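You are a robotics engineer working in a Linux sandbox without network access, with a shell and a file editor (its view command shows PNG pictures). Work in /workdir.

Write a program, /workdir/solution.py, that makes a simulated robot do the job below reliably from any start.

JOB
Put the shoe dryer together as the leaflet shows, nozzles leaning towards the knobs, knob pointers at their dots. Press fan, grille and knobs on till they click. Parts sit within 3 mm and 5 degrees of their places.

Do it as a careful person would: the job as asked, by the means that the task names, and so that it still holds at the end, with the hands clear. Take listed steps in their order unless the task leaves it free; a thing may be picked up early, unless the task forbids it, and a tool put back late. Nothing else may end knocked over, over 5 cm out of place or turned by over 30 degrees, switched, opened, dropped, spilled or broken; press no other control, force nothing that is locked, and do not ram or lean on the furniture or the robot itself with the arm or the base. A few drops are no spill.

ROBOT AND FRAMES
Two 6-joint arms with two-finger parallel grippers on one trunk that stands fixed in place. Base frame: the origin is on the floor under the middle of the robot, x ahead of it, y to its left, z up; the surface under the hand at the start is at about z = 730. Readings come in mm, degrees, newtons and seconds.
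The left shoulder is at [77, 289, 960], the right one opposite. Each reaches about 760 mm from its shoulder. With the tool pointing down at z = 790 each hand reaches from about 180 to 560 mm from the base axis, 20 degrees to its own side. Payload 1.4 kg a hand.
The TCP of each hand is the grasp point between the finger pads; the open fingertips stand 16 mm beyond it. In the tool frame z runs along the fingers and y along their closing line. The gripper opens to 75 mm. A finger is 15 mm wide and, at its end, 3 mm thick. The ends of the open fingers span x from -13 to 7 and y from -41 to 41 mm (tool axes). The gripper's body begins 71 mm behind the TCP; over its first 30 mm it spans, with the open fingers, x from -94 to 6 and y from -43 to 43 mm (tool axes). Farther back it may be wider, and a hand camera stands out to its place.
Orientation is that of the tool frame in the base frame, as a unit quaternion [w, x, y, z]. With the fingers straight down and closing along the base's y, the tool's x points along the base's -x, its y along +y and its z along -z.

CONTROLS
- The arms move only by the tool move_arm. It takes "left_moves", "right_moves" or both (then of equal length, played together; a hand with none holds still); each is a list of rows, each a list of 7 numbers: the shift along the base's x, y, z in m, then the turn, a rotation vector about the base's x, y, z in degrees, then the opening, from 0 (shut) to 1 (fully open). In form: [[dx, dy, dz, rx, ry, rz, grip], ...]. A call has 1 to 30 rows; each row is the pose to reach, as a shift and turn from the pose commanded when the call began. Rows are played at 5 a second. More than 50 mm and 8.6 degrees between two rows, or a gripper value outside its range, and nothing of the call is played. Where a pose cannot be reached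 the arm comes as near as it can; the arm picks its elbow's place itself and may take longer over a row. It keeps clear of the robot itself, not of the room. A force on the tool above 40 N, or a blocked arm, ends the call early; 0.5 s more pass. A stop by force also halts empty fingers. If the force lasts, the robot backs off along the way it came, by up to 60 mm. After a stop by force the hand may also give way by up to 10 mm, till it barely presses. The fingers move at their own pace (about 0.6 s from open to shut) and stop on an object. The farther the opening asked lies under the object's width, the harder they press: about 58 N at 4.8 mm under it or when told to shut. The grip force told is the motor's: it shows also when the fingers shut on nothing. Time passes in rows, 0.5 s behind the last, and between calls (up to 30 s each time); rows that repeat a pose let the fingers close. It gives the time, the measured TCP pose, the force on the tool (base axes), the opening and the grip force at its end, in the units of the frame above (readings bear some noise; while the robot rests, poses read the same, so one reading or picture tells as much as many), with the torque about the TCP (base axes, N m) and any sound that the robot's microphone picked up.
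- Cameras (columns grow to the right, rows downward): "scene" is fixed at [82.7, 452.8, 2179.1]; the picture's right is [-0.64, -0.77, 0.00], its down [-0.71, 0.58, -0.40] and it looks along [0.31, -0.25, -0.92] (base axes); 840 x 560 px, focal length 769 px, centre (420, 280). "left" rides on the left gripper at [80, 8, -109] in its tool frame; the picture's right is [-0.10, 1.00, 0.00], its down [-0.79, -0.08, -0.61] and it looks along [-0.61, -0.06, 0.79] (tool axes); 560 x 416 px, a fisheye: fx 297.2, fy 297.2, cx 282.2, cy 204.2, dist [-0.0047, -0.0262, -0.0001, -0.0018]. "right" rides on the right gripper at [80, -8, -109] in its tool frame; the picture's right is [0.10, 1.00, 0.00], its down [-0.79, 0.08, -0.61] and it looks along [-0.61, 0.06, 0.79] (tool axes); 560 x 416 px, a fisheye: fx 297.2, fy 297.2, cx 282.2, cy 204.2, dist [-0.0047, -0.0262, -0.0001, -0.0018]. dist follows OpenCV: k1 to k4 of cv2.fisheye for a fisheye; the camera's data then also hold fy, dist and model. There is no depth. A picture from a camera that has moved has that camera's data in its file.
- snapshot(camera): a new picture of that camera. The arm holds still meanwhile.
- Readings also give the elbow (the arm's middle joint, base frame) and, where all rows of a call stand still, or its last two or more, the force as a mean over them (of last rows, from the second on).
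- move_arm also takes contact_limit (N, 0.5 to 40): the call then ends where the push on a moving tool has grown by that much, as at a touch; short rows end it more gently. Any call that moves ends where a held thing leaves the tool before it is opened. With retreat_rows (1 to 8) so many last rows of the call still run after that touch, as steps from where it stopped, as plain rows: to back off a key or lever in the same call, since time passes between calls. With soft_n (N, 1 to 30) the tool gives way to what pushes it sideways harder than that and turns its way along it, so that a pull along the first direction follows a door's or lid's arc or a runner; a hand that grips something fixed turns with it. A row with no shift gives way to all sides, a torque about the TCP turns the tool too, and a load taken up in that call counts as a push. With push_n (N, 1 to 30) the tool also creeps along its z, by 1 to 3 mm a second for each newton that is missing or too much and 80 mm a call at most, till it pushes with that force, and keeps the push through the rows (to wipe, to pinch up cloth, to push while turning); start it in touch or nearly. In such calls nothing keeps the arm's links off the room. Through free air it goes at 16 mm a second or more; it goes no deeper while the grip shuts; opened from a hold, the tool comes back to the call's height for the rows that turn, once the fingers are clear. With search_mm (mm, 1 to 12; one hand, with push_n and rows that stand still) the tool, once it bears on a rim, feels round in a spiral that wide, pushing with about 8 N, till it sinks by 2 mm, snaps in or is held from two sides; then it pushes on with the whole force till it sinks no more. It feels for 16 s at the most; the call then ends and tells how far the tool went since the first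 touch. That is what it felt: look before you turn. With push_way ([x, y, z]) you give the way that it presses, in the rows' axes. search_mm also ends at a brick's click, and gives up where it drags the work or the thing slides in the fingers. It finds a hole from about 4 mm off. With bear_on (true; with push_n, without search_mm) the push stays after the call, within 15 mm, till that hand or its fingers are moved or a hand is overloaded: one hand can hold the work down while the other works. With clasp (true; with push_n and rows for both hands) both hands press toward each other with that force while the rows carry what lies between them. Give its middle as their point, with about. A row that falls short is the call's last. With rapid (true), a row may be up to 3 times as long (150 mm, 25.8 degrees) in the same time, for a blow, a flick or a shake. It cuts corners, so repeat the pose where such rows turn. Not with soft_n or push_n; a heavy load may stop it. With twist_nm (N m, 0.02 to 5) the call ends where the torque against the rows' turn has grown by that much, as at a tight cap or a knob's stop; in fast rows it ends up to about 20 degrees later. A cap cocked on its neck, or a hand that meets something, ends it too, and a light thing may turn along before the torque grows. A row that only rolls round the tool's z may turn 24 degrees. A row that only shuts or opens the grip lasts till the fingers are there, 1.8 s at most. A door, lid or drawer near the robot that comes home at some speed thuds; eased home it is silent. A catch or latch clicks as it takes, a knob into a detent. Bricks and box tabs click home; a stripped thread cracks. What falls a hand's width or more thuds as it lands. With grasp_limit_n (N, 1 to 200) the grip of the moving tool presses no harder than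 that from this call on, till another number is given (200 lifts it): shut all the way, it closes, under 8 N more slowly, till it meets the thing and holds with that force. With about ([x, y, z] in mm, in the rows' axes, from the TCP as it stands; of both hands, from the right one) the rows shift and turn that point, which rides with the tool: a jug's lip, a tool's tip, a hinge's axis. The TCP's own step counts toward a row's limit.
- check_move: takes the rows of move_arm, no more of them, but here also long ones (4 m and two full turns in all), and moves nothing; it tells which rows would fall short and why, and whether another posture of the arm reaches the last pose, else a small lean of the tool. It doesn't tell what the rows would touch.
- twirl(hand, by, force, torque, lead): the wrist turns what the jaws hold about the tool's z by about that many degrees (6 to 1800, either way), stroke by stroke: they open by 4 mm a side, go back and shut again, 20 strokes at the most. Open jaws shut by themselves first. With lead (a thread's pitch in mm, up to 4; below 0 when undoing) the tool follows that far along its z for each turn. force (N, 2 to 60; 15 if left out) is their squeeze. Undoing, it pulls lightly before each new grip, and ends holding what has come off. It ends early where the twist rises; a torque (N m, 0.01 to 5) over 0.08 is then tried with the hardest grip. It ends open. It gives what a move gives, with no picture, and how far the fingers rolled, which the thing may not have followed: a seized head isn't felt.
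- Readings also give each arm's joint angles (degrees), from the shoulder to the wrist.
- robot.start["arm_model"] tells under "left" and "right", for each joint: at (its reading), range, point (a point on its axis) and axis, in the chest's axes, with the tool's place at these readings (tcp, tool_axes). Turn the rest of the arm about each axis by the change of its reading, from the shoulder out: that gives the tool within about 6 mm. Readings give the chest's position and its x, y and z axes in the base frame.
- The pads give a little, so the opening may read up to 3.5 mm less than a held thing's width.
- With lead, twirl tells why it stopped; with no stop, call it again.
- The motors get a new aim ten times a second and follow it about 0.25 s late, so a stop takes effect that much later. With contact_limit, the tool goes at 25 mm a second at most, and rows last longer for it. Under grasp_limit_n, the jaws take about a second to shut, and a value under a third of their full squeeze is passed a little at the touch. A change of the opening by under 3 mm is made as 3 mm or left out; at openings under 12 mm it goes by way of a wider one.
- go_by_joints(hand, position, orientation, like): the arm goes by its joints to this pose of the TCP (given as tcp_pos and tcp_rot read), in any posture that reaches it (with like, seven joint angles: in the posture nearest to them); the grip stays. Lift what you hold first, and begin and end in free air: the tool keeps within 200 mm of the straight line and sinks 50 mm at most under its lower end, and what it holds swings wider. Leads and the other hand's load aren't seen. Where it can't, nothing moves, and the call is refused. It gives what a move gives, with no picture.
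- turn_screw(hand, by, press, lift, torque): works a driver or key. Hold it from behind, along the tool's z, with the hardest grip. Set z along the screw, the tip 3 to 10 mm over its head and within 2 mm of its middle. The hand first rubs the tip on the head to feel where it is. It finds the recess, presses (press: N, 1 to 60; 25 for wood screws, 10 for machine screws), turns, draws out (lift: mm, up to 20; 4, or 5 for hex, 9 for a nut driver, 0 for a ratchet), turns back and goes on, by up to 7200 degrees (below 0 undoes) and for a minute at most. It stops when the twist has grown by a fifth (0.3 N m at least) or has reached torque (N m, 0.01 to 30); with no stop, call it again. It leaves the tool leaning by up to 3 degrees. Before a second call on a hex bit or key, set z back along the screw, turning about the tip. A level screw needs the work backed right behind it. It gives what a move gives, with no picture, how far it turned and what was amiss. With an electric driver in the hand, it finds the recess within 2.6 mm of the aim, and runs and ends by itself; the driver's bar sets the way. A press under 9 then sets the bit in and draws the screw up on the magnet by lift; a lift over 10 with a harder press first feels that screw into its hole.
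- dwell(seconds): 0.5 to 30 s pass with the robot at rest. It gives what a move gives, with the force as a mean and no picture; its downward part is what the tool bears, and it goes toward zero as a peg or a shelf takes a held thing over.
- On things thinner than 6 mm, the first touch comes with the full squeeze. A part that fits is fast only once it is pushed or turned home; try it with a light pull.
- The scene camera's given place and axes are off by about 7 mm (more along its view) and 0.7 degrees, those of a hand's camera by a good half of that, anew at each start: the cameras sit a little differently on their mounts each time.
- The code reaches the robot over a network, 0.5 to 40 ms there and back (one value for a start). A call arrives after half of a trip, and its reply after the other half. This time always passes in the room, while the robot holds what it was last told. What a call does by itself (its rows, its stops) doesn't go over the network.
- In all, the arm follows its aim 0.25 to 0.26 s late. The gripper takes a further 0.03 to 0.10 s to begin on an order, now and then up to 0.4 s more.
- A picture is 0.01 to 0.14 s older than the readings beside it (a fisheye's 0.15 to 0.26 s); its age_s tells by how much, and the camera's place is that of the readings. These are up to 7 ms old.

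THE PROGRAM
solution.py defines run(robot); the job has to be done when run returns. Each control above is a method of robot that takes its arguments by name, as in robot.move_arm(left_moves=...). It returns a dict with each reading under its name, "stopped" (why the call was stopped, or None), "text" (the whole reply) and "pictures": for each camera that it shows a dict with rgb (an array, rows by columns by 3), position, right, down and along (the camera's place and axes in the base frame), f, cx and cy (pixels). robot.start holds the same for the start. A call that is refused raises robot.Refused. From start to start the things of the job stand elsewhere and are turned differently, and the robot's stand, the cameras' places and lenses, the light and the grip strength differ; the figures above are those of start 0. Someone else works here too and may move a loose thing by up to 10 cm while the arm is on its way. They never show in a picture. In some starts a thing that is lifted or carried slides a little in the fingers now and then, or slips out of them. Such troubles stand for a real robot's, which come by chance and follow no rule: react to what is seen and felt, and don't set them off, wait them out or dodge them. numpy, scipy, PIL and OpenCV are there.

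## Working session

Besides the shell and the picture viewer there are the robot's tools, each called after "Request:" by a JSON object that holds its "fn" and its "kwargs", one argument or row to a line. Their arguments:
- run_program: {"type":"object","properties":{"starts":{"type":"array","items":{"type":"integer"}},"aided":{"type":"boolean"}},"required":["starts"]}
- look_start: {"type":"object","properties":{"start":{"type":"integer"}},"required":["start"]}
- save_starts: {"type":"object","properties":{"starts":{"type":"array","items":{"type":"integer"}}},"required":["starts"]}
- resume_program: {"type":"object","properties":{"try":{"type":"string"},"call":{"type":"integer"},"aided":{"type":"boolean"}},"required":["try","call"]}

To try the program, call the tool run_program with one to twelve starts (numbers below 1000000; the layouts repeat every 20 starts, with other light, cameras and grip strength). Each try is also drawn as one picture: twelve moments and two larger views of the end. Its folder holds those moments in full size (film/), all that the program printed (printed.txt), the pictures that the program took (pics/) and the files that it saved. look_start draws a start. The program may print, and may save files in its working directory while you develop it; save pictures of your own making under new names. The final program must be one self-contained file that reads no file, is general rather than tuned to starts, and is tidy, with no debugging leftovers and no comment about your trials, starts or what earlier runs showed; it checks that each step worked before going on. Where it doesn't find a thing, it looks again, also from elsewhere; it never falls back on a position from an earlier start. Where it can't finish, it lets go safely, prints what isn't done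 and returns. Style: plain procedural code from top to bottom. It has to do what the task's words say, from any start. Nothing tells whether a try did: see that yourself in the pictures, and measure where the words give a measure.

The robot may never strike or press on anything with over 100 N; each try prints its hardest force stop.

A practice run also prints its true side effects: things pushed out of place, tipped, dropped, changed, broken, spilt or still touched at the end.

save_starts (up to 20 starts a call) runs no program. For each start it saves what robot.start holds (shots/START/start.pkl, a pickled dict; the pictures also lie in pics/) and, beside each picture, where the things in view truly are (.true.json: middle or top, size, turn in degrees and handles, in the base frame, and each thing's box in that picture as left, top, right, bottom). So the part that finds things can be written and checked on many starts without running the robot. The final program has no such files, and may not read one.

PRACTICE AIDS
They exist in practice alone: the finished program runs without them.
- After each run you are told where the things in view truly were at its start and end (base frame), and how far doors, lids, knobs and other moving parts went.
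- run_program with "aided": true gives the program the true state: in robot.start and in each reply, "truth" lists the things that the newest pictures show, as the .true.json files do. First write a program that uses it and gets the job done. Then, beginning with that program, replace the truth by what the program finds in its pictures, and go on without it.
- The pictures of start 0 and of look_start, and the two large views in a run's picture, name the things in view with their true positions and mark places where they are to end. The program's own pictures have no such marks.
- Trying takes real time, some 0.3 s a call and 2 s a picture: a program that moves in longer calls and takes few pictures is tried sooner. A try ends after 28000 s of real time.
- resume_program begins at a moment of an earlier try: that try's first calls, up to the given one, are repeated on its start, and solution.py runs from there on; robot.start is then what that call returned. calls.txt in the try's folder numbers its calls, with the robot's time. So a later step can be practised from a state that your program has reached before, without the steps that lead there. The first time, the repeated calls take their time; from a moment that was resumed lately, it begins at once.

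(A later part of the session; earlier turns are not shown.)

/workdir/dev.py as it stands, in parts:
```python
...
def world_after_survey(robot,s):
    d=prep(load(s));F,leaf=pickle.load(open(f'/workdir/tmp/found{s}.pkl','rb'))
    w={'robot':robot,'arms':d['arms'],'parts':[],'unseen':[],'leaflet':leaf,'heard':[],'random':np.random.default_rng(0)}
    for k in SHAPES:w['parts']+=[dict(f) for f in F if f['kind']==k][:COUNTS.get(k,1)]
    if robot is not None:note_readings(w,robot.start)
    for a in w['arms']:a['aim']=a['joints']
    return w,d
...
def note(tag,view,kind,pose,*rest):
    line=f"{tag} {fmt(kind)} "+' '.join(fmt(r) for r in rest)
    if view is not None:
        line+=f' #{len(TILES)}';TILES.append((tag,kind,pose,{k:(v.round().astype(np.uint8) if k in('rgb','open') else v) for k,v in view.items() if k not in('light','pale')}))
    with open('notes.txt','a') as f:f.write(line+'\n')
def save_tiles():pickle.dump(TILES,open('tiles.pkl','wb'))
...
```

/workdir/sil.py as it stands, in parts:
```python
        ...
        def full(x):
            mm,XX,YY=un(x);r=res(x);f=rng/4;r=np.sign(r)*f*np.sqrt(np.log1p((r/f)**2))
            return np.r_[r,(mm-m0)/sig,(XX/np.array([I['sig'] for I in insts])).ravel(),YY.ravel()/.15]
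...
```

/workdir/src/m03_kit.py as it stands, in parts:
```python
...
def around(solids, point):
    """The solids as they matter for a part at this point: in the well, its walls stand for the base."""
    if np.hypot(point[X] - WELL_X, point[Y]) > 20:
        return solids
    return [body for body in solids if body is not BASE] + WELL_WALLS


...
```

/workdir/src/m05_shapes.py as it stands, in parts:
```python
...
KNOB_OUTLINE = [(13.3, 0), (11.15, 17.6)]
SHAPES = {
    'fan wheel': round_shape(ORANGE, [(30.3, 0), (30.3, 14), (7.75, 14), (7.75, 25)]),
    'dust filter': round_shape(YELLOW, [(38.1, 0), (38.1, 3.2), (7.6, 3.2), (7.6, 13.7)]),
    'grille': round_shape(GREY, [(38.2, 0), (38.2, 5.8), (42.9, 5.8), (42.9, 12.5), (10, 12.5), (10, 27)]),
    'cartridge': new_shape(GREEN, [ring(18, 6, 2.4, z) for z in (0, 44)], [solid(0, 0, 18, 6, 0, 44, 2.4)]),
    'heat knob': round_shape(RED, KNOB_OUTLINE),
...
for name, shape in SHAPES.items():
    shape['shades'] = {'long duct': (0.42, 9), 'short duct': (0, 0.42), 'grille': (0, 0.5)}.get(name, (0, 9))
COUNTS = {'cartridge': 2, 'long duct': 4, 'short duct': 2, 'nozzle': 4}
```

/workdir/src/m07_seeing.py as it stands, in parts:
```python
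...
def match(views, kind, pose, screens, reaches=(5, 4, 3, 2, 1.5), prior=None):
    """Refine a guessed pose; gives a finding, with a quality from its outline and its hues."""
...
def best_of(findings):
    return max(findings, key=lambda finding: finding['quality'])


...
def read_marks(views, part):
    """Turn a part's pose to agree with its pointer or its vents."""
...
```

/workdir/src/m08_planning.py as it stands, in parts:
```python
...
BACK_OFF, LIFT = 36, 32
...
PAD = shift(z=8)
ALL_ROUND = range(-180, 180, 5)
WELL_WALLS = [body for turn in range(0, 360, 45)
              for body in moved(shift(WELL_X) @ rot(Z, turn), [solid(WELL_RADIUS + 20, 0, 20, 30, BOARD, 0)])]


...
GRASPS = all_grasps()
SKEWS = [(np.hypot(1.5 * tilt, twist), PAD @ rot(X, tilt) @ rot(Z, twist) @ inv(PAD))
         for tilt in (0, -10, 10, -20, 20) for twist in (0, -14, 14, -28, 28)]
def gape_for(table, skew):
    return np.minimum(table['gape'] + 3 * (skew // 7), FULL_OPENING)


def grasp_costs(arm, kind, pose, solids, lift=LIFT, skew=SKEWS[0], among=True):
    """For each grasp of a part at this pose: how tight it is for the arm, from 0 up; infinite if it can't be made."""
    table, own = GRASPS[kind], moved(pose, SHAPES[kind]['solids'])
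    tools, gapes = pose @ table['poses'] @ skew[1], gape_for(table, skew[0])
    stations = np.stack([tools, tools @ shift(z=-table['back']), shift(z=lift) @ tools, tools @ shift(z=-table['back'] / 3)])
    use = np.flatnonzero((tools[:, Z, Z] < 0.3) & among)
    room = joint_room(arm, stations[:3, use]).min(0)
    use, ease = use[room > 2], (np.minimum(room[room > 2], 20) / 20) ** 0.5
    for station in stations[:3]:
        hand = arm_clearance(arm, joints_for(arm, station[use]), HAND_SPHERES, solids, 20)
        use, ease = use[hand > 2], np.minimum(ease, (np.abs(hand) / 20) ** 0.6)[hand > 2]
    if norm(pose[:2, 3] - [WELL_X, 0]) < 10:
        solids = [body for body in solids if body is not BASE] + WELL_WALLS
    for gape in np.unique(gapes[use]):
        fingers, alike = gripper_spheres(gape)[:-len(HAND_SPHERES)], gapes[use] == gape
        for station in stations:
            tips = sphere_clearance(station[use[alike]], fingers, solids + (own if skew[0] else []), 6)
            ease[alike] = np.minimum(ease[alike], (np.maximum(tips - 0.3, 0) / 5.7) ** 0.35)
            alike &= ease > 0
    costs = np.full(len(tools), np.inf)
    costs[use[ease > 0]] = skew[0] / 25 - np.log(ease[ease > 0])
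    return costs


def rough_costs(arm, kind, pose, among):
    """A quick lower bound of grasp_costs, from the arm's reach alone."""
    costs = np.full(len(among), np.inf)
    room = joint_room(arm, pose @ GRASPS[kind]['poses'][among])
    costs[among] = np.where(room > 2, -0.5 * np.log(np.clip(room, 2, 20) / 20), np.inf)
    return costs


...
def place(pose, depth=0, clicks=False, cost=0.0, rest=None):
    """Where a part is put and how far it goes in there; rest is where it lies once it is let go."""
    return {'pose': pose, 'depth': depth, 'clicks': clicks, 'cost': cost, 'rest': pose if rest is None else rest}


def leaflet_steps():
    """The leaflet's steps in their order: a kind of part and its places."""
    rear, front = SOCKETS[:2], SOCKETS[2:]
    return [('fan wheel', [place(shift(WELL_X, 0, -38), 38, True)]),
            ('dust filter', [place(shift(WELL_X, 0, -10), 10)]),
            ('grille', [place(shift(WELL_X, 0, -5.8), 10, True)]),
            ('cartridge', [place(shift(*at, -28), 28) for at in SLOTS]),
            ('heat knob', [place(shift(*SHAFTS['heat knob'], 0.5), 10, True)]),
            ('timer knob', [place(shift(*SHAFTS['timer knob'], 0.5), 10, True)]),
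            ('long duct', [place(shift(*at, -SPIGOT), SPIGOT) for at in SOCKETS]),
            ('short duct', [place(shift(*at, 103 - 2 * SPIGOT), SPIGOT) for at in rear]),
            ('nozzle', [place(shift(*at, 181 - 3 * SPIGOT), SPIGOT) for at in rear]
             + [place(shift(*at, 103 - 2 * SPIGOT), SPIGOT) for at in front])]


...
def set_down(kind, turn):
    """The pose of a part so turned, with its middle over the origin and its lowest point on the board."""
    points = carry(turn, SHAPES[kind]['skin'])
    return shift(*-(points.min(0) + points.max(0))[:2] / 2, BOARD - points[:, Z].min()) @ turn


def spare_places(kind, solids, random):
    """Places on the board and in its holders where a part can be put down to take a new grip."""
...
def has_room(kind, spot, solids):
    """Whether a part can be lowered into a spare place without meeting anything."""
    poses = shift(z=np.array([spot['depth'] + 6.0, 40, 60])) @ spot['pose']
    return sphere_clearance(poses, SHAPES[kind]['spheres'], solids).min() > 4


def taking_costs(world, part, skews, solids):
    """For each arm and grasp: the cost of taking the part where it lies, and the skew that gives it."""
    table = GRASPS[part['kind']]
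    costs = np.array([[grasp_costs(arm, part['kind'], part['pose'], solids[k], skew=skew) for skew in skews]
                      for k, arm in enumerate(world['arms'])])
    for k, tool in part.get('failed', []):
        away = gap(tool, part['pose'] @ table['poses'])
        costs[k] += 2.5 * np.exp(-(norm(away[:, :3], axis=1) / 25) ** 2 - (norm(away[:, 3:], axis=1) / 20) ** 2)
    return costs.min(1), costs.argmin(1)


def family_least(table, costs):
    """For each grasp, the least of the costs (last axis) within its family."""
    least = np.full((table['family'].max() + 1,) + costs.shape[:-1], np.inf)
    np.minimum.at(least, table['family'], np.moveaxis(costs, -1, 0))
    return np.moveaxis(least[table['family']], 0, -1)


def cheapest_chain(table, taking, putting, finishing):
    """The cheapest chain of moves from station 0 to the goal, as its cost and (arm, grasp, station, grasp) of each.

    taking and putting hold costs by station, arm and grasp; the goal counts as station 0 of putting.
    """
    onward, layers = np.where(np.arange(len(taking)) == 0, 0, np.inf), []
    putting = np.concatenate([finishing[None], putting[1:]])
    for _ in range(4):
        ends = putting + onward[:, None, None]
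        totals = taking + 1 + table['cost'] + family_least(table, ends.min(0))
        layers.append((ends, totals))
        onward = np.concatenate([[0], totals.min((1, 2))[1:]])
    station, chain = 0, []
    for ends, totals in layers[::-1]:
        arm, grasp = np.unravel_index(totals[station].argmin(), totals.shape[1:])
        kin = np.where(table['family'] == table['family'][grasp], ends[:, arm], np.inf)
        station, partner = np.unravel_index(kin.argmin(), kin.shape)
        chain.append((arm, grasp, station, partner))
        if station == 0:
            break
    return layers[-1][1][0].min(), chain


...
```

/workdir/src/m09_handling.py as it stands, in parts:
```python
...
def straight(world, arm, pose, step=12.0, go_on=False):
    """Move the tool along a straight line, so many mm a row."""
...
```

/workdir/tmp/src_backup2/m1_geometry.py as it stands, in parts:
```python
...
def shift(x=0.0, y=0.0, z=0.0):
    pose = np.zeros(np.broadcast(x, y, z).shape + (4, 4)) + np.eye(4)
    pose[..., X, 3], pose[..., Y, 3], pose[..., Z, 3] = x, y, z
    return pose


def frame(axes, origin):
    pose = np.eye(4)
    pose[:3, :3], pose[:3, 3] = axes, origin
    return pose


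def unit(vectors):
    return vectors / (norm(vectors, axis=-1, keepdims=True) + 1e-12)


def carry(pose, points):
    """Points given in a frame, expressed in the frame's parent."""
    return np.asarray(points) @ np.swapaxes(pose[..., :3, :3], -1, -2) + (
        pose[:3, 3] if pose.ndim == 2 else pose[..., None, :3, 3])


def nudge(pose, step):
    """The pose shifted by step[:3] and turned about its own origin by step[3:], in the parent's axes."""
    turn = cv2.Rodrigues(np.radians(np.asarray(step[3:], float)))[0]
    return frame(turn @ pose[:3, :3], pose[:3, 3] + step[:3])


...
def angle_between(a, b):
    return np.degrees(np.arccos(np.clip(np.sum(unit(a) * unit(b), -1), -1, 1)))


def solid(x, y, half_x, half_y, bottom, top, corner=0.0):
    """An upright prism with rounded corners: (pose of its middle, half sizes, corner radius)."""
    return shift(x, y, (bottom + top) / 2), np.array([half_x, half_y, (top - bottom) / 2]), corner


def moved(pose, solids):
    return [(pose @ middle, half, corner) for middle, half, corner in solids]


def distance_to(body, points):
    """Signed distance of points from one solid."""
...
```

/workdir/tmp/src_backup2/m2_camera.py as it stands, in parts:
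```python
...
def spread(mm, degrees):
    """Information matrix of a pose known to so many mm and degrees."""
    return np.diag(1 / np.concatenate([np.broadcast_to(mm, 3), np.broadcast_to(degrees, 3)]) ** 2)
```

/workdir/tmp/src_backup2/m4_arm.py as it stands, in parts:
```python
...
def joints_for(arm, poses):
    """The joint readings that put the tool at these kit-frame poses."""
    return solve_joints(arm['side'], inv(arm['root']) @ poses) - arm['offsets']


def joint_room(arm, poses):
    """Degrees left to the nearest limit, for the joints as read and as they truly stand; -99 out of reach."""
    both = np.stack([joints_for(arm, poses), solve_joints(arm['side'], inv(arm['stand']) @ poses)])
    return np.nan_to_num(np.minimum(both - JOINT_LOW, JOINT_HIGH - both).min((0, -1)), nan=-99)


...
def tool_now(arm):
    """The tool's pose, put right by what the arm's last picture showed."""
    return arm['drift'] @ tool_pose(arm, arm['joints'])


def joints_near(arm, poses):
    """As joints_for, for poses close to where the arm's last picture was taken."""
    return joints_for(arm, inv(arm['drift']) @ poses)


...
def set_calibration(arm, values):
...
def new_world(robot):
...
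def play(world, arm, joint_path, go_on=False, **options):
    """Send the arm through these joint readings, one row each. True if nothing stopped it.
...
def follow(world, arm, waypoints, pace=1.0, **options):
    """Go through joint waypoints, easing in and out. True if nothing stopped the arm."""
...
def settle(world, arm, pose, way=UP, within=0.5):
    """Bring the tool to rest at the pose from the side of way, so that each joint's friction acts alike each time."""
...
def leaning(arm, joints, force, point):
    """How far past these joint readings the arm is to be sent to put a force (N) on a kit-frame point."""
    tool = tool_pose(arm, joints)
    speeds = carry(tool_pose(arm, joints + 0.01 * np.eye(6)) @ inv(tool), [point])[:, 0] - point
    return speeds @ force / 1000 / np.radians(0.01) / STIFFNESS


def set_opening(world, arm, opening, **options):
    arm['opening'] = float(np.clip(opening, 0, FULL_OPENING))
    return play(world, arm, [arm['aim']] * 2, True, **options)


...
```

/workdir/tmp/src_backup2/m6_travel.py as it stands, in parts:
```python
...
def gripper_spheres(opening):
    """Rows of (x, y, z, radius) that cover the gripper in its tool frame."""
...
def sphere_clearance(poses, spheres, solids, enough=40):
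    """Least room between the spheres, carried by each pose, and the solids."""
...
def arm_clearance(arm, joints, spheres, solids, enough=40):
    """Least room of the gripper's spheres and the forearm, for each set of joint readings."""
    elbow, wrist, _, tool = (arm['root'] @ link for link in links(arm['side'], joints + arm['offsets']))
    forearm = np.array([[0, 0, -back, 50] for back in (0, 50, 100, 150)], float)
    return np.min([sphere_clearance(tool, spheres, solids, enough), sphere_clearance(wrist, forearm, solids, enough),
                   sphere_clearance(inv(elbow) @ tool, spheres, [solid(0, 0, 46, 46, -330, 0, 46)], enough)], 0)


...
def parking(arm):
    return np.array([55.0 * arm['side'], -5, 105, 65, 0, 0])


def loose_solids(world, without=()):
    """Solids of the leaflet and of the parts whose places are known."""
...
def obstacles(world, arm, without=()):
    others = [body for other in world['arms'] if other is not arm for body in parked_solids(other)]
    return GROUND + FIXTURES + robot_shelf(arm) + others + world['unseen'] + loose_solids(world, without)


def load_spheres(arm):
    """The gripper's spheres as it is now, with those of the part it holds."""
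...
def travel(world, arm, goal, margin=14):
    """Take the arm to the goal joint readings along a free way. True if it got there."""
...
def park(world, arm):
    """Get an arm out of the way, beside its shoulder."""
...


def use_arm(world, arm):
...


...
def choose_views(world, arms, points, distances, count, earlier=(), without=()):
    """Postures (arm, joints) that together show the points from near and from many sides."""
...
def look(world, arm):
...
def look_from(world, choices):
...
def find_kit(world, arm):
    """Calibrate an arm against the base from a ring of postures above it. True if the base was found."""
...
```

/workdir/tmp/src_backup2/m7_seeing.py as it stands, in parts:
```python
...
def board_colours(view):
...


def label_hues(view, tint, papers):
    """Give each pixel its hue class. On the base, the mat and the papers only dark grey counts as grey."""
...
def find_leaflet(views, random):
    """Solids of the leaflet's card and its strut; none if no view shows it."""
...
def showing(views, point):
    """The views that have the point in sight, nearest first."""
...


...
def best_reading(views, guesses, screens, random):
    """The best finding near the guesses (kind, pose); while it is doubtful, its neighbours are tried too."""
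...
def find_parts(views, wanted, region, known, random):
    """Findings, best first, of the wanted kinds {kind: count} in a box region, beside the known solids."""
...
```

```bash
cd /workdir; python3 - <<'E'
def sub(f,a,b):
    s=open(f).read();assert s.count(a)==1,(f,a,s.count(a));open(f,'w').write(s.replace(a,b))
f='src/m08_planning.py'
sub(f,'''WELL_WALLS = [body for turn in range(0, 360, 45)
              for body in moved(shift(WELL_X) @ rot(Z, turn), [solid(WELL_RADIUS + 20, 0, 20, 30, BOARD, 0)])]
''','')
sub(f,'''def grasp_costs(arm, kind, pose, solids, lift=LIFT, skew=SKEWS[0], among=True):''','''def lift_from(pose):
    """How far a part is to be raised from this pose to come free."""
    return max(LIFT, 16 - pose[Z, 3]) if distance_to(BASE, pose[:3, 3]) < 0 else LIFT


def grasp_costs(arm, kind, pose, solids, skew=SKEWS[0], among=True):''')
sub(f,"shift(z=lift) @ tools, tools @ shift(z=-table['back'] / 3)])","shift(z=lift_from(pose)) @ tools,\n                         tools @ shift(z=-table['back'] / 3)])")
sub(f,'''    if norm(pose[:2, 3] - [WELL_X, 0]) < 10:
        solids = [body for body in solids if body is not BASE] + WELL_WALLS
''','''    solids = around(solids, pose[:3, 3])
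''')
sub(f,'''[place(shift(WELL_X, 0, -38), 38, True)]''','''[place(shift(WELL_X, 0, -38.5), 13.5, True)]''')
sub(f,'''[place(shift(WELL_X, 0, -5.8), 10, True)]''','''[place(shift(WELL_X, 0, -5.8), 5.8, True)]''')
sub(f,"['heat knob'], 0.5), 10, True)]","['heat knob'], 0.5), 9.5, True)]")
sub(f,"['timer knob'], 0.5), 10, True)]","['timer knob'], 0.5), 9.5, True)]")
s=open(f).read();i=s.index("def taking_costs")
s=s[:i]+'''def taking_costs(world, part, skews, solids):
    """For each arm and grasp: the cost of taking the part where it is, and the skew that gives it."""
    table = GRASPS[part['kind']]
    costs = np.full((len(world['arms']), len(skews), len(table['poses'])), np.inf)
    for k, arm in enumerate(world['arms']):
        if arm['held'] is part:
            away = gap(inv(arm['in hand']) @ PAD, table['poses'] @ PAD)
            away = norm(away[:, :3], axis=1) / 4 + norm(away[:, 3:], axis=1) / 4
            costs[k, 0] = np.where(away < away.min() + 1.5, away - away.min(), np.inf)
        elif not any(other['held'] is part for other in world['arms']):
            costs[k] = [grasp_costs(arm, part['kind'], part['pose'], solids[k], skew) for skew in skews]
        for tool in part.get('missed by ' + arm['name'], []):
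            away = gap(tool, part['pose'] @ table['poses'])
            costs[k] += 2.5 * np.exp(-(norm(away[:, :3], axis=1) / 25) ** 2 - (norm(away[:, 3:], axis=1) / 20) ** 2)
    return costs.min(1), costs.argmin(1)


def finishing_costs(world, kind, goal, solids):
    """For each arm and grasp: the cost of fitting the part with it; more if it failed before or hides a pointer."""
    table = GRASPS[kind]
    costs = np.array([grasp_costs(arm, kind, goal['pose'], solids[k]) for k, arm in enumerate(world['arms'])])
    for k, arm in enumerate(world['arms']):
        if kind.endswith('knob'):
            eyes = (table['poses'] @ arm['mount'])[:, :3, 3] - [0, 0, KNOB_OUTLINE[1][1]]
            costs[k] += 8 * np.maximum(0.6 - unit(eyes)[:, Z], 0)
        for grasp in goal.get('missed by ' + arm['name'], []):
            costs[k] += 0.4 + 1.5 * np.exp(-(norm(gap(grasp, table['poses'])[:, 3:], axis=1) / 35) ** 2)
    return costs + table['slant'] ** 2


def family_least(table, costs):
    """For each grasp, the least of the costs (last axis) within its family."""
    least = np.full((table['family'].max() + 1,) + costs.shape[:-1], np.inf)
    np.minimum.at(least, table['family'], np.moveaxis(costs, -1, 0))
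    return np.moveaxis(least[table['family']], 0, -1)


def cheapest_chain(table, taking, putting, finishing, aside):
    """The cheapest chain of moves from station 0 to the goal, as its cost and (arm, grasp, station, grasp) of each.

    taking and putting hold costs by station, arm and grasp; the goal counts as station 0 of putting.
    """
    onward, layers = np.where(np.arange(len(taking)) == 0, 0, np.inf), []
    putting = np.concatenate([finishing[None], putting[1:]])
    for moves_before in (3, 2, 1, 0):
        onward[0] = np.inf if aside and not moves_before else 0
        ends = putting + onward[:, None, None]
        totals = taking + 1 + table['cost'] + family_least(table, ends.min(0))
        layers.append((ends, totals))
        onward = totals.min((1, 2))
    station, chain = 0, []
    for ends, totals in layers[::-1]:
        arm, grasp = np.unravel_index(totals[station].argmin(), totals.shape[1:])
        kin = np.where(table['family'] == table['family'][grasp], ends[:, arm], np.inf)
        station, partner = np.unravel_index(kin.argmin(), kin.shape)
        chain.append((arm, grasp, station, partner))
        if station == 0:
            break
    return onward[0], chain


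def plan_moves(world, part, goal, thorough, aside=False, later=(), without=()):
    """The cost of getting a part to its goal, and the first move; thorough also tries skewed grasps and new grips.

    aside: the first move is to a spare place. later: solids that will be in the way after the first move.
    """
    kind, arms, table = part['kind'], world['arms'], GRASPS[part['kind']]
    solids = [obstacles(world, arm, [part, *without]) for arm in arms]
    spots = [goal] + (spare_places(kind, solids[0] + list(later), world['random']) if thorough else [])
    skews = SKEWS if thorough else SKEWS[:1]
    taking, putting = np.full((2, len(spots), len(arms), len(table['poses'])), np.inf, np.float32)
    taking[0], skew_of = taking_costs(world, part, skews, solids)
    if np.isinf(taking[0]).all():
        return np.inf, None
    finishing, clear = finishing_costs(world, kind, goal, solids), {}
    for n, spot in list(enumerate(spots))[1:]:
        for costs, pose in ((putting, spot['pose']), (taking, spot['rest'])):
            key = np.round(pose[Z], 1).tobytes()
            if key not in clear:
                clear[key] = sphere_clearance(shift(*-pose[:2, 3]) @ pose @ table['poses'], gripper_spheres(45), GROUND) > 0
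            same = costs is taking and spot['rest'] is spot['pose']
            costs[n] = putting[n] if same else [rough_costs(arm, kind, pose, clear[key]) for arm in arms]
        putting[n] += spot['cost']
    checked = {0}
    while True:
        cost, chain = cheapest_chain(table, taking, putting, finishing, aside)
        unchecked = {station for _, _, station, _ in chain} - checked
        if not np.isfinite(cost) or len(checked) > 120:
            return np.inf, None
        if not unchecked:
            break
        for n in unchecked:
            checked.add(n)
            for k, arm in enumerate(arms):
                for costs, pose, more in ((putting, spots[n]['pose'], []), (taking, spots[n]['rest'], list(later))):
                    among = np.isfinite(costs[n, k]) & has_room(kind, spots[n], solids[k] + list(later))
                    costs[n, k] = grasp_costs(arm, kind, pose, solids[k] + more, among=among)
            putting[n] += spots[n]['cost']
    k, grasp, station, partner = chain[0]
    turn = table['poses'][partner] @ inv(table['poses'][grasp])
    skew, skewing = skews[skew_of[k, grasp]]
    return cost, {'part': part, 'arm': arms[k], 'goal': goal, 'last': station == 0, 'skewing': skewing,
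                  'chain': [(k, g, spots[n]) for k, g, n, _ in chain], 'checked': len(checked), 'skew': skew, 'slant': table['slant'][grasp] * 90,  # DBG
                  'grasp': table['poses'][grasp], 'last grasp': table['poses'][partner], 'width': table['width'][grasp],
                  'gape': gape_for(table, skew)[grasp], 'back': table['back'][grasp], 'room': table['gape'][grasp],
                  'to': dict(spots[station], pose=spots[station]['pose'] @ turn, rest=spots[station]['rest'] @ turn)}
'''
open(f,'w').write(s)
E
cat > src/m09_finding.py <<'E'
# ---------------------------------------------------------------- keeping track of the parts

HOLDING = np.array([1.0, 0.8, 1.0, 0.6, 0.8, 0.6])
SLIPPING = np.array([5.0, 1.0, 5.0, 1.0, 12.0, 1.0])


def note(*words):  # DBG
    pass  # DBG


def screens_of(world, part):
    return FIXTURES + loose_solids(world, [part])


def middle_of(part):
    return carry(part['pose'], SHAPES[part['kind']]['middle'])


def missing_parts(world):
    kinds = [part['kind'] for part in world['parts']]
    return {kind: COUNTS.get(kind, 1) - kinds.count(kind) for kind in SHAPES if kinds.count(kind) < COUNTS.get(kind, 1)}


def forget(world, part):
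    world['parts'] = [other for other in world['parts'] if other is not part]


def views_of_area(world, region, count, earlier=()):
    x, y = np.meshgrid(*(np.linspace(low, high, int((high - low) / 40) + 2) for low, high in region.T[:2]))
    points = np.column_stack([x.ravel(), y.ravel(), np.full(x.size, -40)])
    points[distance_to(BASE, points) < 0, Z] = 10
    return look_from(world, choose_views(world, world['arms'], points, (260, 360), count, [view['pose'] for view in earlier]))


def views_of_part(world, part, count, earlier=()):
    points = carry(part['pose'], SHAPES[part['kind']]['inside'][:14])
    points[:, Z] = np.where(distance_to(BASE, points) < 1, 2, points[:, Z])
    arms = [arm for arm in world['arms'] if arm['held'] is None]
    return look_from(world, choose_views(world, arms, points, (200, 280), count, [view['pose'] for view in earlier], [part]))


def look_closer(world, part, views=()):
    """Look at a part from more sides and put its pose right. If it doesn't show there, it is forgotten."""
    views = list(views)
    for count in (3 - min(len(views), 1), 2):
        views += views_of_part(world, part, count, views)
        kinds = [kind for kind in missing_parts(world) if kind.endswith('duct') and part['kind'].endswith('duct')]
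        guesses = [(kind, part['pose']) for kind in dict.fromkeys([part['kind']] + kinds)]
        finding = best_reading(views, guesses, screens_of(world, part), world['random']) if views else part
        note('closer', views[-1] if views else None, finding['kind'], finding['pose'], gap(part['pose'], finding['pose']), finding['quality'], len(views))  # DBG
        if finding['quality'] > BEYOND_DOUBT:
            break
    if finding['quality'] > SURE_ENOUGH:
        part.update(finding, confirmed=True)
        return True
    forget(world, part)
    return False


def add_parts(world, views, region):
    """Add the missing parts that the views show in a region, and make sure of the doubtful ones."""
    findings = find_parts(views, missing_parts(world), region, loose_solids(world), world['random'])
    for finding in findings:
        note('found', None, finding['kind'], None, middle_of(finding), finding['pose'][Z, Z], finding['quality'])  # DBG
        if finding['quality'] > BEYOND_DOUBT and finding['kind'] in missing_parts(world):
            world['parts'].append(finding)
    doubtful = [finding for finding in findings if finding['quality'] <= BEYOND_DOUBT]
    for k, finding in enumerate(doubtful):
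        if finding['kind'] in missing_parts(world):
            world['parts'].append(finding)
            world['unseen'] += [body for other in doubtful[k + 1:] for body in moved(other['pose'], SHAPES[other['kind']]['solids'])]
            look_closer(world, finding, showing(views, middle_of(finding))[:4])
            world['unseen'] = []


def look_for_missing(world, near=None):
    """Search for the missing parts: round a point, if one is given, and then on the whole table."""
    regions = [(WHOLE_TABLE, 14)] * 2
    if near is not None:
        regions.insert(0, (np.clip(near + np.array([[-170, -170, -999], [170, 170, 999]]), *WHOLE_TABLE), 7))
    views = []
    for region, count in regions:
        if missing_parts(world):
            views += views_of_area(world, region + [[50, 50, 0], [-50, -50, 0]], count, views)
            add_parts(world, views, region)


def find_again(world, part, views=()):
    """Find a part that isn't quite where it was thought to be."""
    if not look_closer(world, part, views):
        look_for_missing(world, middle_of(part))


def survey(world):
    """Calibrate both arms against the base, and find the leaflet and the parts. False if the base doesn't show."""
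    world['unseen'] = [solid(0, 0, 600, 900, TABLE, 50), solid(450, 330, 300, 330, TABLE, 330)]
    first, second = world['arms']
    for arm in world['arms']:
        follow(world, arm, [parking(arm)])
    if not find_kit(world, first):
        return False
    second['kit guess'] = inv(first['stand'])
    set_calibration(second, second['calibration'])
    if not find_kit(world, second):
        return False
    for arm in world['arms']:
        set_opening(world, arm, 0)
    views = views_of_area(world, np.array([[-190, -470], [290, 470]]), 22)
    for arm in world['arms']:
        own = [view for view in views if view['arm'] is arm]
        while not own:
            own = look_from(world, choose_views(world, [arm], np.array([[-50, 200.0 * arm['side'], BOARD]]), (260, 360), 2))
        colour = np.median(np.vstack([board_colours(view) for view in own]), 0)
        arm['tint'] = colour / colour[1]
    for _ in range(2):
        for view in views:
            label_hues(view, view['arm']['tint'], world['leaflet'])
        world['leaflet'] = world['leaflet'] or find_leaflet(views, world['random'])
    world['unseen'] = []
    add_parts(world, views, WHOLE_TABLE)
    look_for_missing(world)
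    return True


def check_part(world, arm, part):
    """Look at a part from where the hand is about to take it, and refine its pose. False if it is elsewhere."""
    view, before = look(world, arm), part['pose']
    prior = inv(inv(part['information'] + spread(10, 15)) + inv(spread(1, 1.5)))
    finding = match([view], part['kind'], before, screens_of(world, part), (4, 3, 2, 1.5), prior)
    note('check', view, part['kind'], finding['pose'], gap(before, finding['pose']), finding['fit'], finding['quality'])  # DBG
    if finding['quality'] < (0.1 if part.pop('confirmed', False) else 0.3):
        find_again(world, part)
        return False
    part.update(pose=finding['pose'], information=finding['information'] + prior)
    if part['kind'].endswith('knob'):
        read_marks([view], part)
    return norm(gap(before, part['pose'])[3:]) < 10


def check_load(world, arm):
    """Look at the part in the fingers and refine how it is held, allowing for a slip. Gives the picture's fit."""
    view, part = look(world, arm), arm['held']
    tool, kind = view['pose'] @ inv(arm['mount']), part['kind']
    lever = np.eye(6)
    lever[:3, 3:] = np.radians(np.cross(np.eye(3), carry(arm['in hand'], SHAPES[kind]['middle']) - PAD[:3, 3])).T
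    lever = np.kron(np.eye(2), tool[:3, :3]) @ lever
    firm, loose = (inv(lever @ np.diag(np.square(play)) @ lever.T) for play in (HOLDING, SLIPPING))
    screens = screens_of(world, part)
    best = match([view], kind, tool @ arm['in hand'], screens, (5, 4, 3, 2, 1.5, 1.5), firm)
    slips = [nudge(PAD, step) @ inv(PAD) for step in world['random'].normal(0, SLIPPING, (14, 6)) * [1, 0, 1, 0, 1, 0]]
    slipped = best_of([match([view], kind, tool @ slip @ arm['in hand'], screens, (9, 7, 5, 4, 3, 2, 1.5), loose)
                       for slip in [np.eye(4)] + slips])
    note('load', view, kind, best['pose'], gap(arm['in hand'], inv(tool) @ best['pose']), best['fit'], best['quality'], 'slip', slipped['quality'], gap(arm['in hand'], inv(tool) @ slipped['pose']), view['anchored'])  # DBG
    best = slipped if slipped['quality'] > 1.15 * best['quality'] + 0.08 else best
    if best['fit'] > 0.15:
        part['pose'] = best['pose']
        arm['in hand'] = inv(tool) @ (read_marks([view], part) if kind.endswith('knob') else part)['pose']
    return best['fit']


def is_off(part, pose, mm=2.5, degrees=4):
    """Whether the part is away from this pose, but for turns that leave it the same."""
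    error = gap(pose @ shift(*SHAPES[part['kind']]['middle']), part['pose'] @ shift(*SHAPES[part['kind']]['middle']))
    period = SHAPES[part['kind']]['period']
    ahead = inv(pose) @ part['pose']
    twist = (np.degrees(np.arctan2(ahead[Y, X], ahead[X, X])) + period / 2) % period - period / 2
    return norm(error[:3]) > mm or max(angle_between(ahead[:3, Z], UP), abs(twist)) > degrees


def check_seat(world, part, goal, views):
    """Whether the views, or more from other sides, show the part at home in its place."""
    for count in (0, 2, 2):
        views = views + (views_of_part(world, part, count, views) if count else [])
        prior = spread((1.5, 1.5, 5), 2.5)
        findings = [match(views, part['kind'], shift(z=z) @ goal['pose'], screens_of(world, part), prior=prior)
                    for z in np.arange(0, goal['depth'] + 2, 4.0)]
        findings[0]['quality'] += 0.05
        best = best_of(findings)
        note('seat', views[-1], part['kind'], best['pose'], gap(goal['pose'], best['pose']), best['fit'], [f['quality'] * 10 for f in findings])  # DBG
        if best['quality'] > 0.3 and not is_off(best, goal['pose']):
            part['pose'] = goal['pose']
            return True
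    part['pose'] = best['pose']
    if not look_closer(world, part, views):
        look_for_missing(world, middle_of(part))
        return False
    return not is_off(part, goal['pose'])
E
rm src/m09_handling.py; cat > src/m10_handling.py <<'E'
# ---------------------------------------------------------------- taking and putting

HOVER = 4
FEELING_FORCE = 4
ENTERED = 2.6


def load_pose(arm):
    return tool_now(arm) @ arm['in hand']


def still_held(world, arm):
    """Whether the fingers still have their part; if not, it is looked for below them."""
    if arm['held'] is not None and arm['width'] < 5:
        part, arm['held'] = arm['held'], None
        note('LOST', None, part['kind'], None, load_pose(arm)[:3, 3])  # DBG
        forget(world, part)
        straight(world, arm, shift(z=30) @ tool_now(arm))
        look_for_missing(world, load_pose(arm)[:3, 3])
    return arm['held'] is not None


def let_go(world, arm, move):
    """Loosen the fingers, so that the part comes to rest between them, then open them and draw the hand back."""
    for opening in (arm['width'] + 6, max(move['room'], arm['width'] + 12)):
        set_opening(world, arm, opening)
    arm['held'] = None
    straight(world, arm, tool_now(arm) @ shift(z=-move['back']), 8)


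def take(world, move):
    """Pick a part up. True if it is in the fingers."""
    arm, part, grasp = move['arm'], move['part'], move['grasp']
    use_arm(world, arm)
    set_opening(world, arm, move['gape'])
    tool = part['pose'] @ grasp @ move['skewing']
    if travel(world, arm, joints_for(arm, tool @ shift(z=-move['back']))):
        if not check_part(world, arm, part):
            return False
        tool = part['pose'] @ grasp @ move['skewing']
        if straight(world, arm, tool @ shift(z=-9), 9) and settle(world, arm, tool, -tool[:3, Z], 0.8):
            x, _, z, _, pitch, _ = gap(PAD, inv(tool_now(arm)) @ tool @ PAD)
            set_opening(world, arm, 0)
            note('shut', None, part['kind'], None, arm['width'], move['width'], [x, z, pitch], arm['force'])  # DBG
            if -6.5 < arm['width'] - move['width'] < 5:
                arm['held'], arm['in hand'] = part, PAD @ shift(x, 0, z) @ rot(Y, pitch) @ inv(PAD) @ inv(grasp)
                straight(world, arm, shift(z=lift_from(part['pose'])) @ tool, 6)
                return still_held(world, arm) and check_load(world, arm) is not None
        set_opening(world, arm, move['gape'])
        straight(world, arm, tool @ shift(z=-move['back']))
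    note('MISSED', None, part['kind'], None)  # DBG
    part.setdefault('missed by ' + arm['name'], []).append(tool)
    find_again(world, part)
    return False


def bear(world, arm, pose, force, heading=(0, 0, 0), rows=4):
    """Send the held part to a pose, leaning so that it bears there with this force (N).

    heading: the way that it is to move, against which the joints' friction is made up for.
    """
    tool = pose @ inv(arm['in hand'])
    joints = joints_near(arm, tool)
    ahead = np.clip((joints_near(arm, shift(*np.multiply(4, heading)) @ tool) - joints) / 0.3, -1, 1)
    aim = joints + leaning(arm, joints, force, pose[:3, 3]) + SLACK * ahead
    return play(world, arm, np.linspace(arm['aim'], aim, rows + 1)[1:], True) and arm['width'] > 5


def ease_off(world, arm):
    bear(world, arm, load_pose(arm), 0 * UP)


def feel_in(world, arm, spot, strokes):
    """Slide the held part to and fro on the rim till it sinks, and follow it down. Gives how far it went in."""
    rim, centre, drag = spot['pose'][Z, 3] + spot['depth'], np.zeros(3), 0.3 * FEELING_FORCE
    depth, end, stalls = rim - load_pose(arm)[Z, 3], np.zeros(3), 0
    for stroke in range(strokes + 8):
        if depth > spot['depth'] - 1.8 or stalls > 4 or (stroke >= strokes and depth < ENTERED):
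            break
        angle = np.radians(204 * stroke + 7 * strokes)
        way = np.array([np.cos(angle), np.sin(angle), 0])
        aim = shift(*centre[:2], max(spot['depth'] - (depth + 6 if depth > ENTERED else 1), -1)) @ spot['pose']
        if depth > ENTERED and not stalls:
            going = bear(world, arm, aim, -FEELING_FORCE * UP, -UP, 3)
        else:
            radius = 1.5 if depth > ENTERED else min(2.2 + 0.15 * stroke, 4.2)
            going = bear(world, arm, shift(*radius * way) @ aim, drag * way - FEELING_FORCE * UP, way, 5)
            last, end = end, gap(spot['pose'], load_pose(arm))[:3] * [1, 1, 0]
            if stroke and rim - load_pose(arm)[Z, 3] < ENTERED:
                centre = np.clip(centre - 0.15 * (last + end), -5, 5)
                drag = np.clip(drag + 0.08 * (radius - (end - last) @ way / 2), 0, 0.6 * FEELING_FORCE)
        before, depth = depth, rim - load_pose(arm)[Z, 3]
        note('  stroke', None, stroke, None, depth, gap(spot['pose'], load_pose(arm))[[0, 1, 3, 4]], arm['force'], drag, centre[:2])  # DBG
        stalls = stalls + 1 if ENTERED < before and depth < before + 0.8 else 0
        if not going:
            break
    return depth


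def hover(world, arm, spot, height):
    """Hold the part so high above a place, going by pictures of both. False if the arm is stopped."""
    for _ in range(2):
        check_load(world, arm)
        tool = shift(z=spot['depth'] + height) @ spot['pose'] @ inv(arm['in hand'])
        far = norm(gap(tool_now(arm), tool)) > 12
        if joint_room(arm, tool) < 0 or (far and not straight(world, arm, shift(z=6) @ tool, 6)) or not settle(world, arm, tool):
            return False
    return True


def insert(world, arm, spot):
    """Get the held part into its hole or onto its shaft. True if it went in."""
    for strokes in (10, 16, 17, 18, 19):
        if not hover(world, arm, spot, HOVER):
            return False
        on_rim = shift(z=spot['depth'] - 1) @ spot['pose']
        bear(world, arm, on_rim, 0 * UP, -UP, 3)
        bear(world, arm, on_rim, -FEELING_FORCE * UP, -UP, 3)
        note('landed', None, arm['held']['kind'], None, gap(on_rim, load_pose(arm)), arm['force'])  # DBG
        if load_pose(arm)[Z, 3] > on_rim[Z, 3] - 4:
            look(world, arm)
            note('loaded', None, arm['held']['kind'], None, gap(on_rim, load_pose(arm)))  # DBG
        depth = feel_in(world, arm, spot, strokes)
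        if depth > ENTERED and arm['width'] > 5:
            return True
        ease_off(world, arm)
        if arm['width'] < 5 or not straight(world, arm, shift(z=12) @ tool_now(arm), 4):
            return False
    return False


def set_pointer(world, arm, spot):
    """Turn the knob on its shaft till the pointer shows at its dot. True if it does."""
    for _ in range(5):
        check_load(world, arm)
        error = gap(spot['pose'], load_pose(arm))[5]
        note('pointer', None, arm['held']['kind'], None, error, arm['held']['pointer seen'])  # DBG
        if arm['held']['pointer seen'] and abs(error) < 1.5:
            return True
        bear(world, arm, rot_about(spot['pose'], -0.3 * np.sign(error)), -2 * UP, rows=3 + int(abs(error) / 5))
    return False


def rot_about(pose, degrees):
    return pose @ rot(Z, degrees)


def press_home(world, arm, spot):
    """Press the held part down, harder and harder, till it clicks. True if it did."""
    for hardest in (26, 30, 33):
        for force in range(8, 41, 3):
            if 'snap' in world['heard'] or arm['force'][Z] > hardest - 1.5:
                break
            going = bear(world, arm, spot['pose'], -force * UP, -UP, 3)
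            note('  press', None, force, None, gap(spot['pose'], load_pose(arm)), arm['force'], world['heard'])  # DBG
            if not going:
                break
        bear(world, arm, spot['pose'], 0 * UP, rows=8)
        if 'snap' in world['heard']:
            return True
        grip_anew(world, arm, spot)
        if arm['held']['kind'].endswith('knob') and not set_pointer(world, arm, spot):
            break
    return False


def grip_anew(world, arm, spot):
    """Loosen the fingers, so that the part rights itself in its place, and grip it there."""
    ease_off(world, arm)
    set_opening(world, arm, arm['width'] + 9)
    settle(world, arm, shift(z=1) @ spot['pose'] @ inv(arm['in hand']), within=0.8)
    set_opening(world, arm, 0)


def put(world, move):
    """Bring the held part to its place and let it go there. False if it is still in the fingers, or lost."""
    arm, part, spot = move['arm'], move['part'], move['to']
    above = shift(z=max(lift_from(spot['pose']), spot['depth'] + 18)) @ spot['pose'] @ inv(arm['in hand'])
    if joint_room(arm, above) < 0 or not travel(world, arm, joints_for(arm, above)):
        return False
    world['heard'] = []
    if spot['depth']:
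        done = insert(world, arm, spot)
        if done and spot['clicks']:
            if load_pose(arm)[Z, 3] > spot['pose'][Z, 3] + 3.5:
                grip_anew(world, arm, spot)
            done = (not part['kind'].endswith('knob') or set_pointer(world, arm, spot)) and press_home(world, arm, spot)
    else:
        done = hover(world, arm, spot, HOVER) and bear(world, arm, shift(z=-1) @ spot['pose'], -1.5 * UP, -UP)
    if not done:
        straight(world, arm, above, 6)
        return False
    ease_off(world, arm)
    let_go(world, arm, move)
    part.update(pose=spot['rest'], information=spread(3, 3))
    return True
E
python3 - <<'E'
f='/workdir/src/m10_handling.py';s=open(f).read()
s=s.replace("rot_about(spot['pose'], -0.3 * np.sign(error))","spot['pose'] @ rot(Z, -0.3 * np.sign(error))").replace('''def rot_about(pose, degrees):
    return pose @ rot(Z, degrees)


''','').replace('''                return still_held(world, arm) and check_load(world, arm) is not None
''','''                if still_held(world, arm):
                    check_load(world, arm)
                return arm['held'] is part
''');open(f,'w').write(s)
f='/workdir/src/m05_shapes.py';s=open(f).read()
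s=s.replace('''.get(name, (0, 9))
''','''.get(name, (0, 9))
    shape['period'] = 360 if name.endswith(('knob', 'nozzle')) else 180 if name.endswith(('duct', 'cartridge')) else 1
''');open(f,'w').write(s)
E
cat > src/m11_job.py <<'E'
# ---------------------------------------------------------------- the job

EASY = 3.5


def spare_parts(world, kind=None):
    return [part for part in world['parts'] if 'home' not in part and kind in (None, part['kind'])]


def carry_out(world, move):
    """Take a part and put it down again, at its goal or, where that fails, at a spare place."""
    arm, part, goal = move['arm'], move['part'], move['goal']
    note('MOVE', None, part['kind'], None, arm['name'], middle_of(part), part['pose'][Z, Z], 'to', move['to']['pose'][:3, 3], move['to']['pose'][Z, Z], 'skew', move['skew'], 'slant', move['slant'], len(move['chain']), len(getattr(world['robot'], 'log', [])), time.time() - world['t0'])  # DBG
    if not take(world, move):
        return
    for _ in range(4):
        if put(world, move):
            views = [look(world, arm)]
            if not move['last']:
                find_again(world, part, views)
            elif check_seat(world, part, move['to'], views) or goal['clicks']:
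                part['home'] = goal['part'] = move['to']
            return
        note('NOT PUT', None, part['kind'], None)  # DBG
        if not still_held(world, arm):
            return
        if move['last']:
            goal.setdefault('missed by ' + arm['name'], []).append(move['last grasp'])
        check_load(world, arm)
        move = plan_moves(world, part, goal, True)[1] or move
    put_back(world, arm, move)


def put_back(world, arm, move):
    """Lower the held part onto a free spot of the board, as it is held, and let it go there."""
    part = arm['held']
    solids = obstacles(world, arm, [part])
    spots = [place(shift(*spot['pose'][:2, 3]) @ rot(Z, yaw) @ set_down(part['kind'], frame(part['pose'][:3, :3], 0)))
             for spot in spare_places('grille', solids, world['random']) for yaw in range(-90, 91, 30)]
    tools = np.array([spot['pose'] for spot in spots]) @ inv(arm['in hand'])
    room = np.minimum(joint_room(arm, tools), joint_room(arm, shift(z=LIFT) @ tools))
    room[room > 0] = np.minimum(room[room > 0], arm_clearance(arm, joints_for(arm, tools[room > 0]), load_spheres(arm), solids) + 9)
    if not any(put(world, dict(move, to=spots[k])) for k in np.argsort(-room)[:4] if still_held(world, arm)):
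        let_go(world, arm, move)
    find_again(world, part)


def next_move(world, kind, places):
    """The first move towards the first of the places, with the parts shared out among them in the easiest way."""
    parts = spare_parts(world, kind)
    plans = [[plan_moves(world, part, goal, False) for part in parts] for goal in places[:len(parts)]]
    chosen = linear_sum_assignment([[min(cost, 2 * EASY) for cost, _ in row] for row in plans])[1][0]
    cost, move = plans[0][chosen]
    for part in parts[chosen:] + parts[:chosen]:
        if cost < EASY or (move is not None and part is not parts[chosen]):
            break
        cost, move = min([(cost, move), plan_moves(world, part, places[0], True)], key=lambda plan: plan[0])
    note('plan', None, kind, None, cost, [c for c, _ in plans[0]])  # DBG
    return move


def clearing_move(world, kind, goal):
    """A move that gets another part out of the way of one of this kind; None if there is none."""
    goals = {kind: places[-1] for kind, places in leaflet_steps()}
    for part in spare_parts(world, kind):
        near = sorted(spare_parts(world), key=lambda other: norm(middle_of(other) - middle_of(part)))[1:5]
        for count in range(1, len(near) + 1):
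            if plan_moves(world, part, goal, True, without=near[:count])[1] is not None:
                for other in near[:count][::-1]:
                    keep_free = [solid(*middle_of(part)[:2], 90, 90, TABLE, 0, 90)]
                    move = plan_moves(world, other, goals[other['kind']], True, True, keep_free)[1]
                    if move is not None:
                        return move
    return None


def fetch_early(world, steps):
    """Move to spare places those parts that the growing dryer would bar the way to."""
    built = []
    for kind, places in steps:
        built += [body for goal in places[:-1] for body in moved(goal['pose'], SHAPES[kind]['solids'])]
        for part in spare_parts(world, kind):
            def ease(extra, skews):
                solids = [obstacles(world, arm, [part]) + extra for arm in world['arms']]
                return np.min(taking_costs(world, part, skews, solids)[0] + GRASPS[kind]['cost'])

            if ease(built, SKEWS[:1]) > 1.5 and ease(built, SKEWS) > ease([], SKEWS) + 0.7:
                note('early', None, kind, None, middle_of(part))  # DBG
                move = plan_moves(world, part, places[-1], True, True, built)[1]
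                if move is not None:
                    carry_out(world, move)
        built += moved(places[-1]['pose'], SHAPES[kind]['solids'])


def fill_places(world, kind, places):
    """Fit parts of a kind into the places, one after the other. True if all are filled."""
    for _ in range(10 * len(places)):
        empty = [goal for goal in places if 'part' not in goal]
        if empty and not spare_parts(world, kind):
            look_for_missing(world)
        if not empty or not spare_parts(world, kind):
            break
        move = next_move(world, kind, empty) or clearing_move(world, kind, empty[0])
        if move is None:
            note('NO PLAN', None, kind, None)  # DBG
            for part in spare_parts(world, kind):
                find_again(world, part)
            if 'looked again' in empty[0]:
                break
            empty[0]['looked again'] = True
        else:
            carry_out(world, move)
    return all('part' in goal for goal in places)


def assemble(world):
    """Go through the leaflet's steps; gives the kinds of parts that are not fitted."""
    steps = leaflet_steps()
    fetch_early(world, steps)
    for k, (kind, places) in enumerate(steps):
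        if not fill_places(world, kind, places):
            return [kind for kind, _ in steps[k:]]
    return []


def run(robot):
    world = new_world(robot)
    left_out = assemble(world) if survey(world) else list(SHAPES)
    for arm in world['arms']:
        park(world, arm)
    print('Not fitted: ' + ', '.join(left_out) if left_out else 'The shoe dryer is put together.')
E
cat > full_run.py <<'E'
import sys,traceback
sys.path.insert(0,'/workdir')
import dev
from dev import *
from rec import Rec
def run(robot):
    r=Rec(robot);made=[]
    orig=dev.new_world
    def nw(rb):
        w=orig(rb);w['t0']=time.time();made.append(w);return w
    dev.new_world=nw
    try:dev.run(r)
    except Exception:print(traceback.format_exc()[-700:])
    finally:
        save_tiles();w=made[0];print(len(r.log),'calls',round(time.time()-w['t0']),'s')
        pickle.dump({k:v for k,v in w.items() if k!='robot'},open('world.pkl','wb'))
E
cat > rec.py <<'E'
"""dev: recording proxy for the robot"""
import pickle,time,cv2,numpy as np
class Rec:
    def __init__(s,robot):
        s.r=robot;s.start=robot.start;s.Refused=robot.Refused;s.log=[('start',{},robot.start)]
    def __getattr__(s,n):
        f=getattr(s.r,n)
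        def g(**kw):
            r=f(**kw);s.log.append((n,kw,{k:v for k,v in r.items() if k!='pictures'}));return r
        return g
    def save(s,**extra):pickle.dump(dict(log=s.log,**extra),open('log.pkl','wb'))
E
python3 - <<'E'
s=open('/workdir/dev.py').read()
s=s.replace("if k not in('light','pale')}))","if k not in('light','pale','arm')}))").replace("'heard':[],'random':np.random.default_rng(0)}","'heard':[],'random':np.random.default_rng(0),'t0':time.time()}")
open('/workdir/dev.py','w').write(s)
E
cat > solution.py <<'E'
import sys
sys.path.insert(0,'/workdir')
from full_run import run
E
python3 -c "
import dev" && python3 -m pyflakes src/m1*.py 2>&1 | head -3
```

```text
python3.13: No module named pyflakes
```

Request:
{"fn": "run_program", "kwargs": {
  "starts": [25,26],
  "aided": true
}}

```text
start 25: the program ran to its end; ended at 3849 s after 2302 calls; force stops 2, the hardest at 40 N; side effects: none; picture: runs/021_start25/film.png
truly, at the start (base frame, mm): long duct middle [463.0, 429.0, 792.0], turned 0.0 degrees; dryer nozzle middle [523.0, -104.0, 784.0], turned 86.0 degrees; long duct middle [313.0, 227.0, 792.0], turned -56.0 degrees; dryer nozzle middle [617.0, -242.0, 741.0], turned 105.0 degrees; long duct middle [559.0, 149.0, 781.0], turned 81.0 degrees; dryer nozzle middle [409.0, -228.0, 784.0], turned 172.0 degrees; long duct middle [331.0, 526.0, 748.0], turned -116.0 degrees; dryer nozzle middle [379.0, -299.0, 786.0], turned -90.0 degrees; short duct middle [348.0, 295.0, 780.0], turned -167.0 degrees; charcoal cartridge middle [215.0, 415.0, 763.0], turned 162.0 degrees; short duct middle [541.0, 301.0, 769.0], turned -6.0 degrees; charcoal cartridge middle [438.0, 209.0, 763.0], turned -155.0 degrees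; dust filter middle [273.0, -325.0, 748.0], turned 172.0 degrees; heat knob middle [283.0, 83.0, 750.0], turned 160.0 degrees; timer knob middle [217.0, -16.0, 750.0], turned -119.0 degrees; fan wheel middle [214.0, -196.0, 753.0], turned 21.0 degrees
truly, at the end (base frame, mm): long duct middle [448.0, 139.0, 832.0], turned -90.0 degrees; dryer nozzle middle [434.0, 140.0, 969.0], turned -91.0 degrees; long duct middle [350.0, 139.0, 832.0], turned -90.0 degrees; dryer nozzle middle [406.0, 386.0, 786.0], turned 90.0 degrees; long duct middle [350.0, -57.0, 832.0], turned 91.0 degrees; dryer nozzle middle [409.0, -228.0, 784.0], turned 172.0 degrees; long duct middle [448.0, -57.0, 832.0], turned -90.0 degrees; dryer nozzle middle [434.0, -56.0, 969.0], turned -90.0 degrees; short duct middle [447.0, -56.0, 905.0], turned -90.0 degrees; charcoal cartridge middle [418.0, 97.0, 810.0], turned 95.0 degrees; short duct middle [448.0, 139.0, 905.0], turned -90.0 degrees; charcoal cartridge middle [416.0, -17.0, 793.0], turned -90.0 degrees; dust filter middle [420.0, 42.0, 796.0], turned 60.0 degrees; heat knob middle [342.0, 73.0, 808.0], turned -90.0 degrees; timer knob middle [342.0, 9.0, 808.0], turned -91.0 degrees; fan grille middle [420.0, 41.0, 808.0], turned -57.0 degrees
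Not fitted: nozzle
2303 calls 2391 s

start 26: the program ran to its end; ended at 1308 s after 829 calls; force stops 0; side effects: none; picture: runs/021_start26/film.png
truly, at the start (base frame, mm): long duct middle [579.0, 466.0, 748.0], turned 118.0 degrees; dryer nozzle middle [662.0, -221.0, 773.0], turned -125.0 degrees; long duct middle [578.0, 261.0, 794.0], turned -90.0 degrees; dryer nozzle middle [648.0, -335.0, 773.0], turned 179.0 degrees; long duct middle [322.0, 273.0, 792.0], turned 50.0 degrees; dryer nozzle middle [480.0, -271.0, 784.0], turned 175.0 degrees; long duct middle [386.0, 380.0, 792.0], turned 125.0 degrees; dryer nozzle middle [530.0, -386.0, 784.0], turned -12.0 degrees; short duct middle [642.0, 197.0, 769.0], turned 15.0 degrees; charcoal cartridge middle [329.0, 375.0, 763.0], turned -28.0 degrees; short duct middle [659.0, 34.0, 769.0], turned 38.0 degrees; charcoal cartridge middle [429.0, 203.0, 763.0], turned -14.0 degrees; dust filter middle [354.0, -382.0, 748.0], turned -80.0 degrees; heat knob middle [307.0, 57.0, 750.0], turned -79.0 degrees; timer knob middle [336.0, -136.0, 750.0], turned 64.0 degrees; fan wheel middle [378.0, -209.0, 753.0], turned -90.0 degrees
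truly, at the end (base frame, mm): long duct middle [548.0, -107.0, 832.0], turned 90.0 degrees; dryer nozzle middle [534.0, 88.0, 969.0], turned -90.0 degrees; long duct middle [548.0, 89.0, 832.0], turned -90.0 degrees; dryer nozzle middle [437.0, 90.0, 909.0], turned -90.0 degrees; long duct middle [450.0, 90.0, 832.0], turned 90.0 degrees; dryer nozzle middle [436.0, -107.0, 909.0], turned -90.0 degrees; long duct middle [450.0, -107.0, 832.0], turned 90.0 degrees; dryer nozzle middle [534.0, -108.0, 969.0], turned -90.0 degrees; short duct middle [547.0, -107.0, 905.0], turned -90.0 degrees; charcoal cartridge middle [516.0, 50.0, 793.0], turned -90.0 degrees; short duct middle [547.0, 89.0, 905.0], turned 90.0 degrees; charcoal cartridge middle [516.0, -66.0, 793.0], turned -90.0 degrees; dust filter middle [519.0, -9.0, 796.0], turned -32.0 degrees; heat knob middle [442.0, 23.0, 808.0], turned -90.0 degrees; timer knob middle [442.0, -41.0, 808.0], turned -87.0 degrees; fan grille middle [520.0, -9.0, 808.0], turned 139.0 degrees
The shoe dryer is put together.
830 calls 811 s
```

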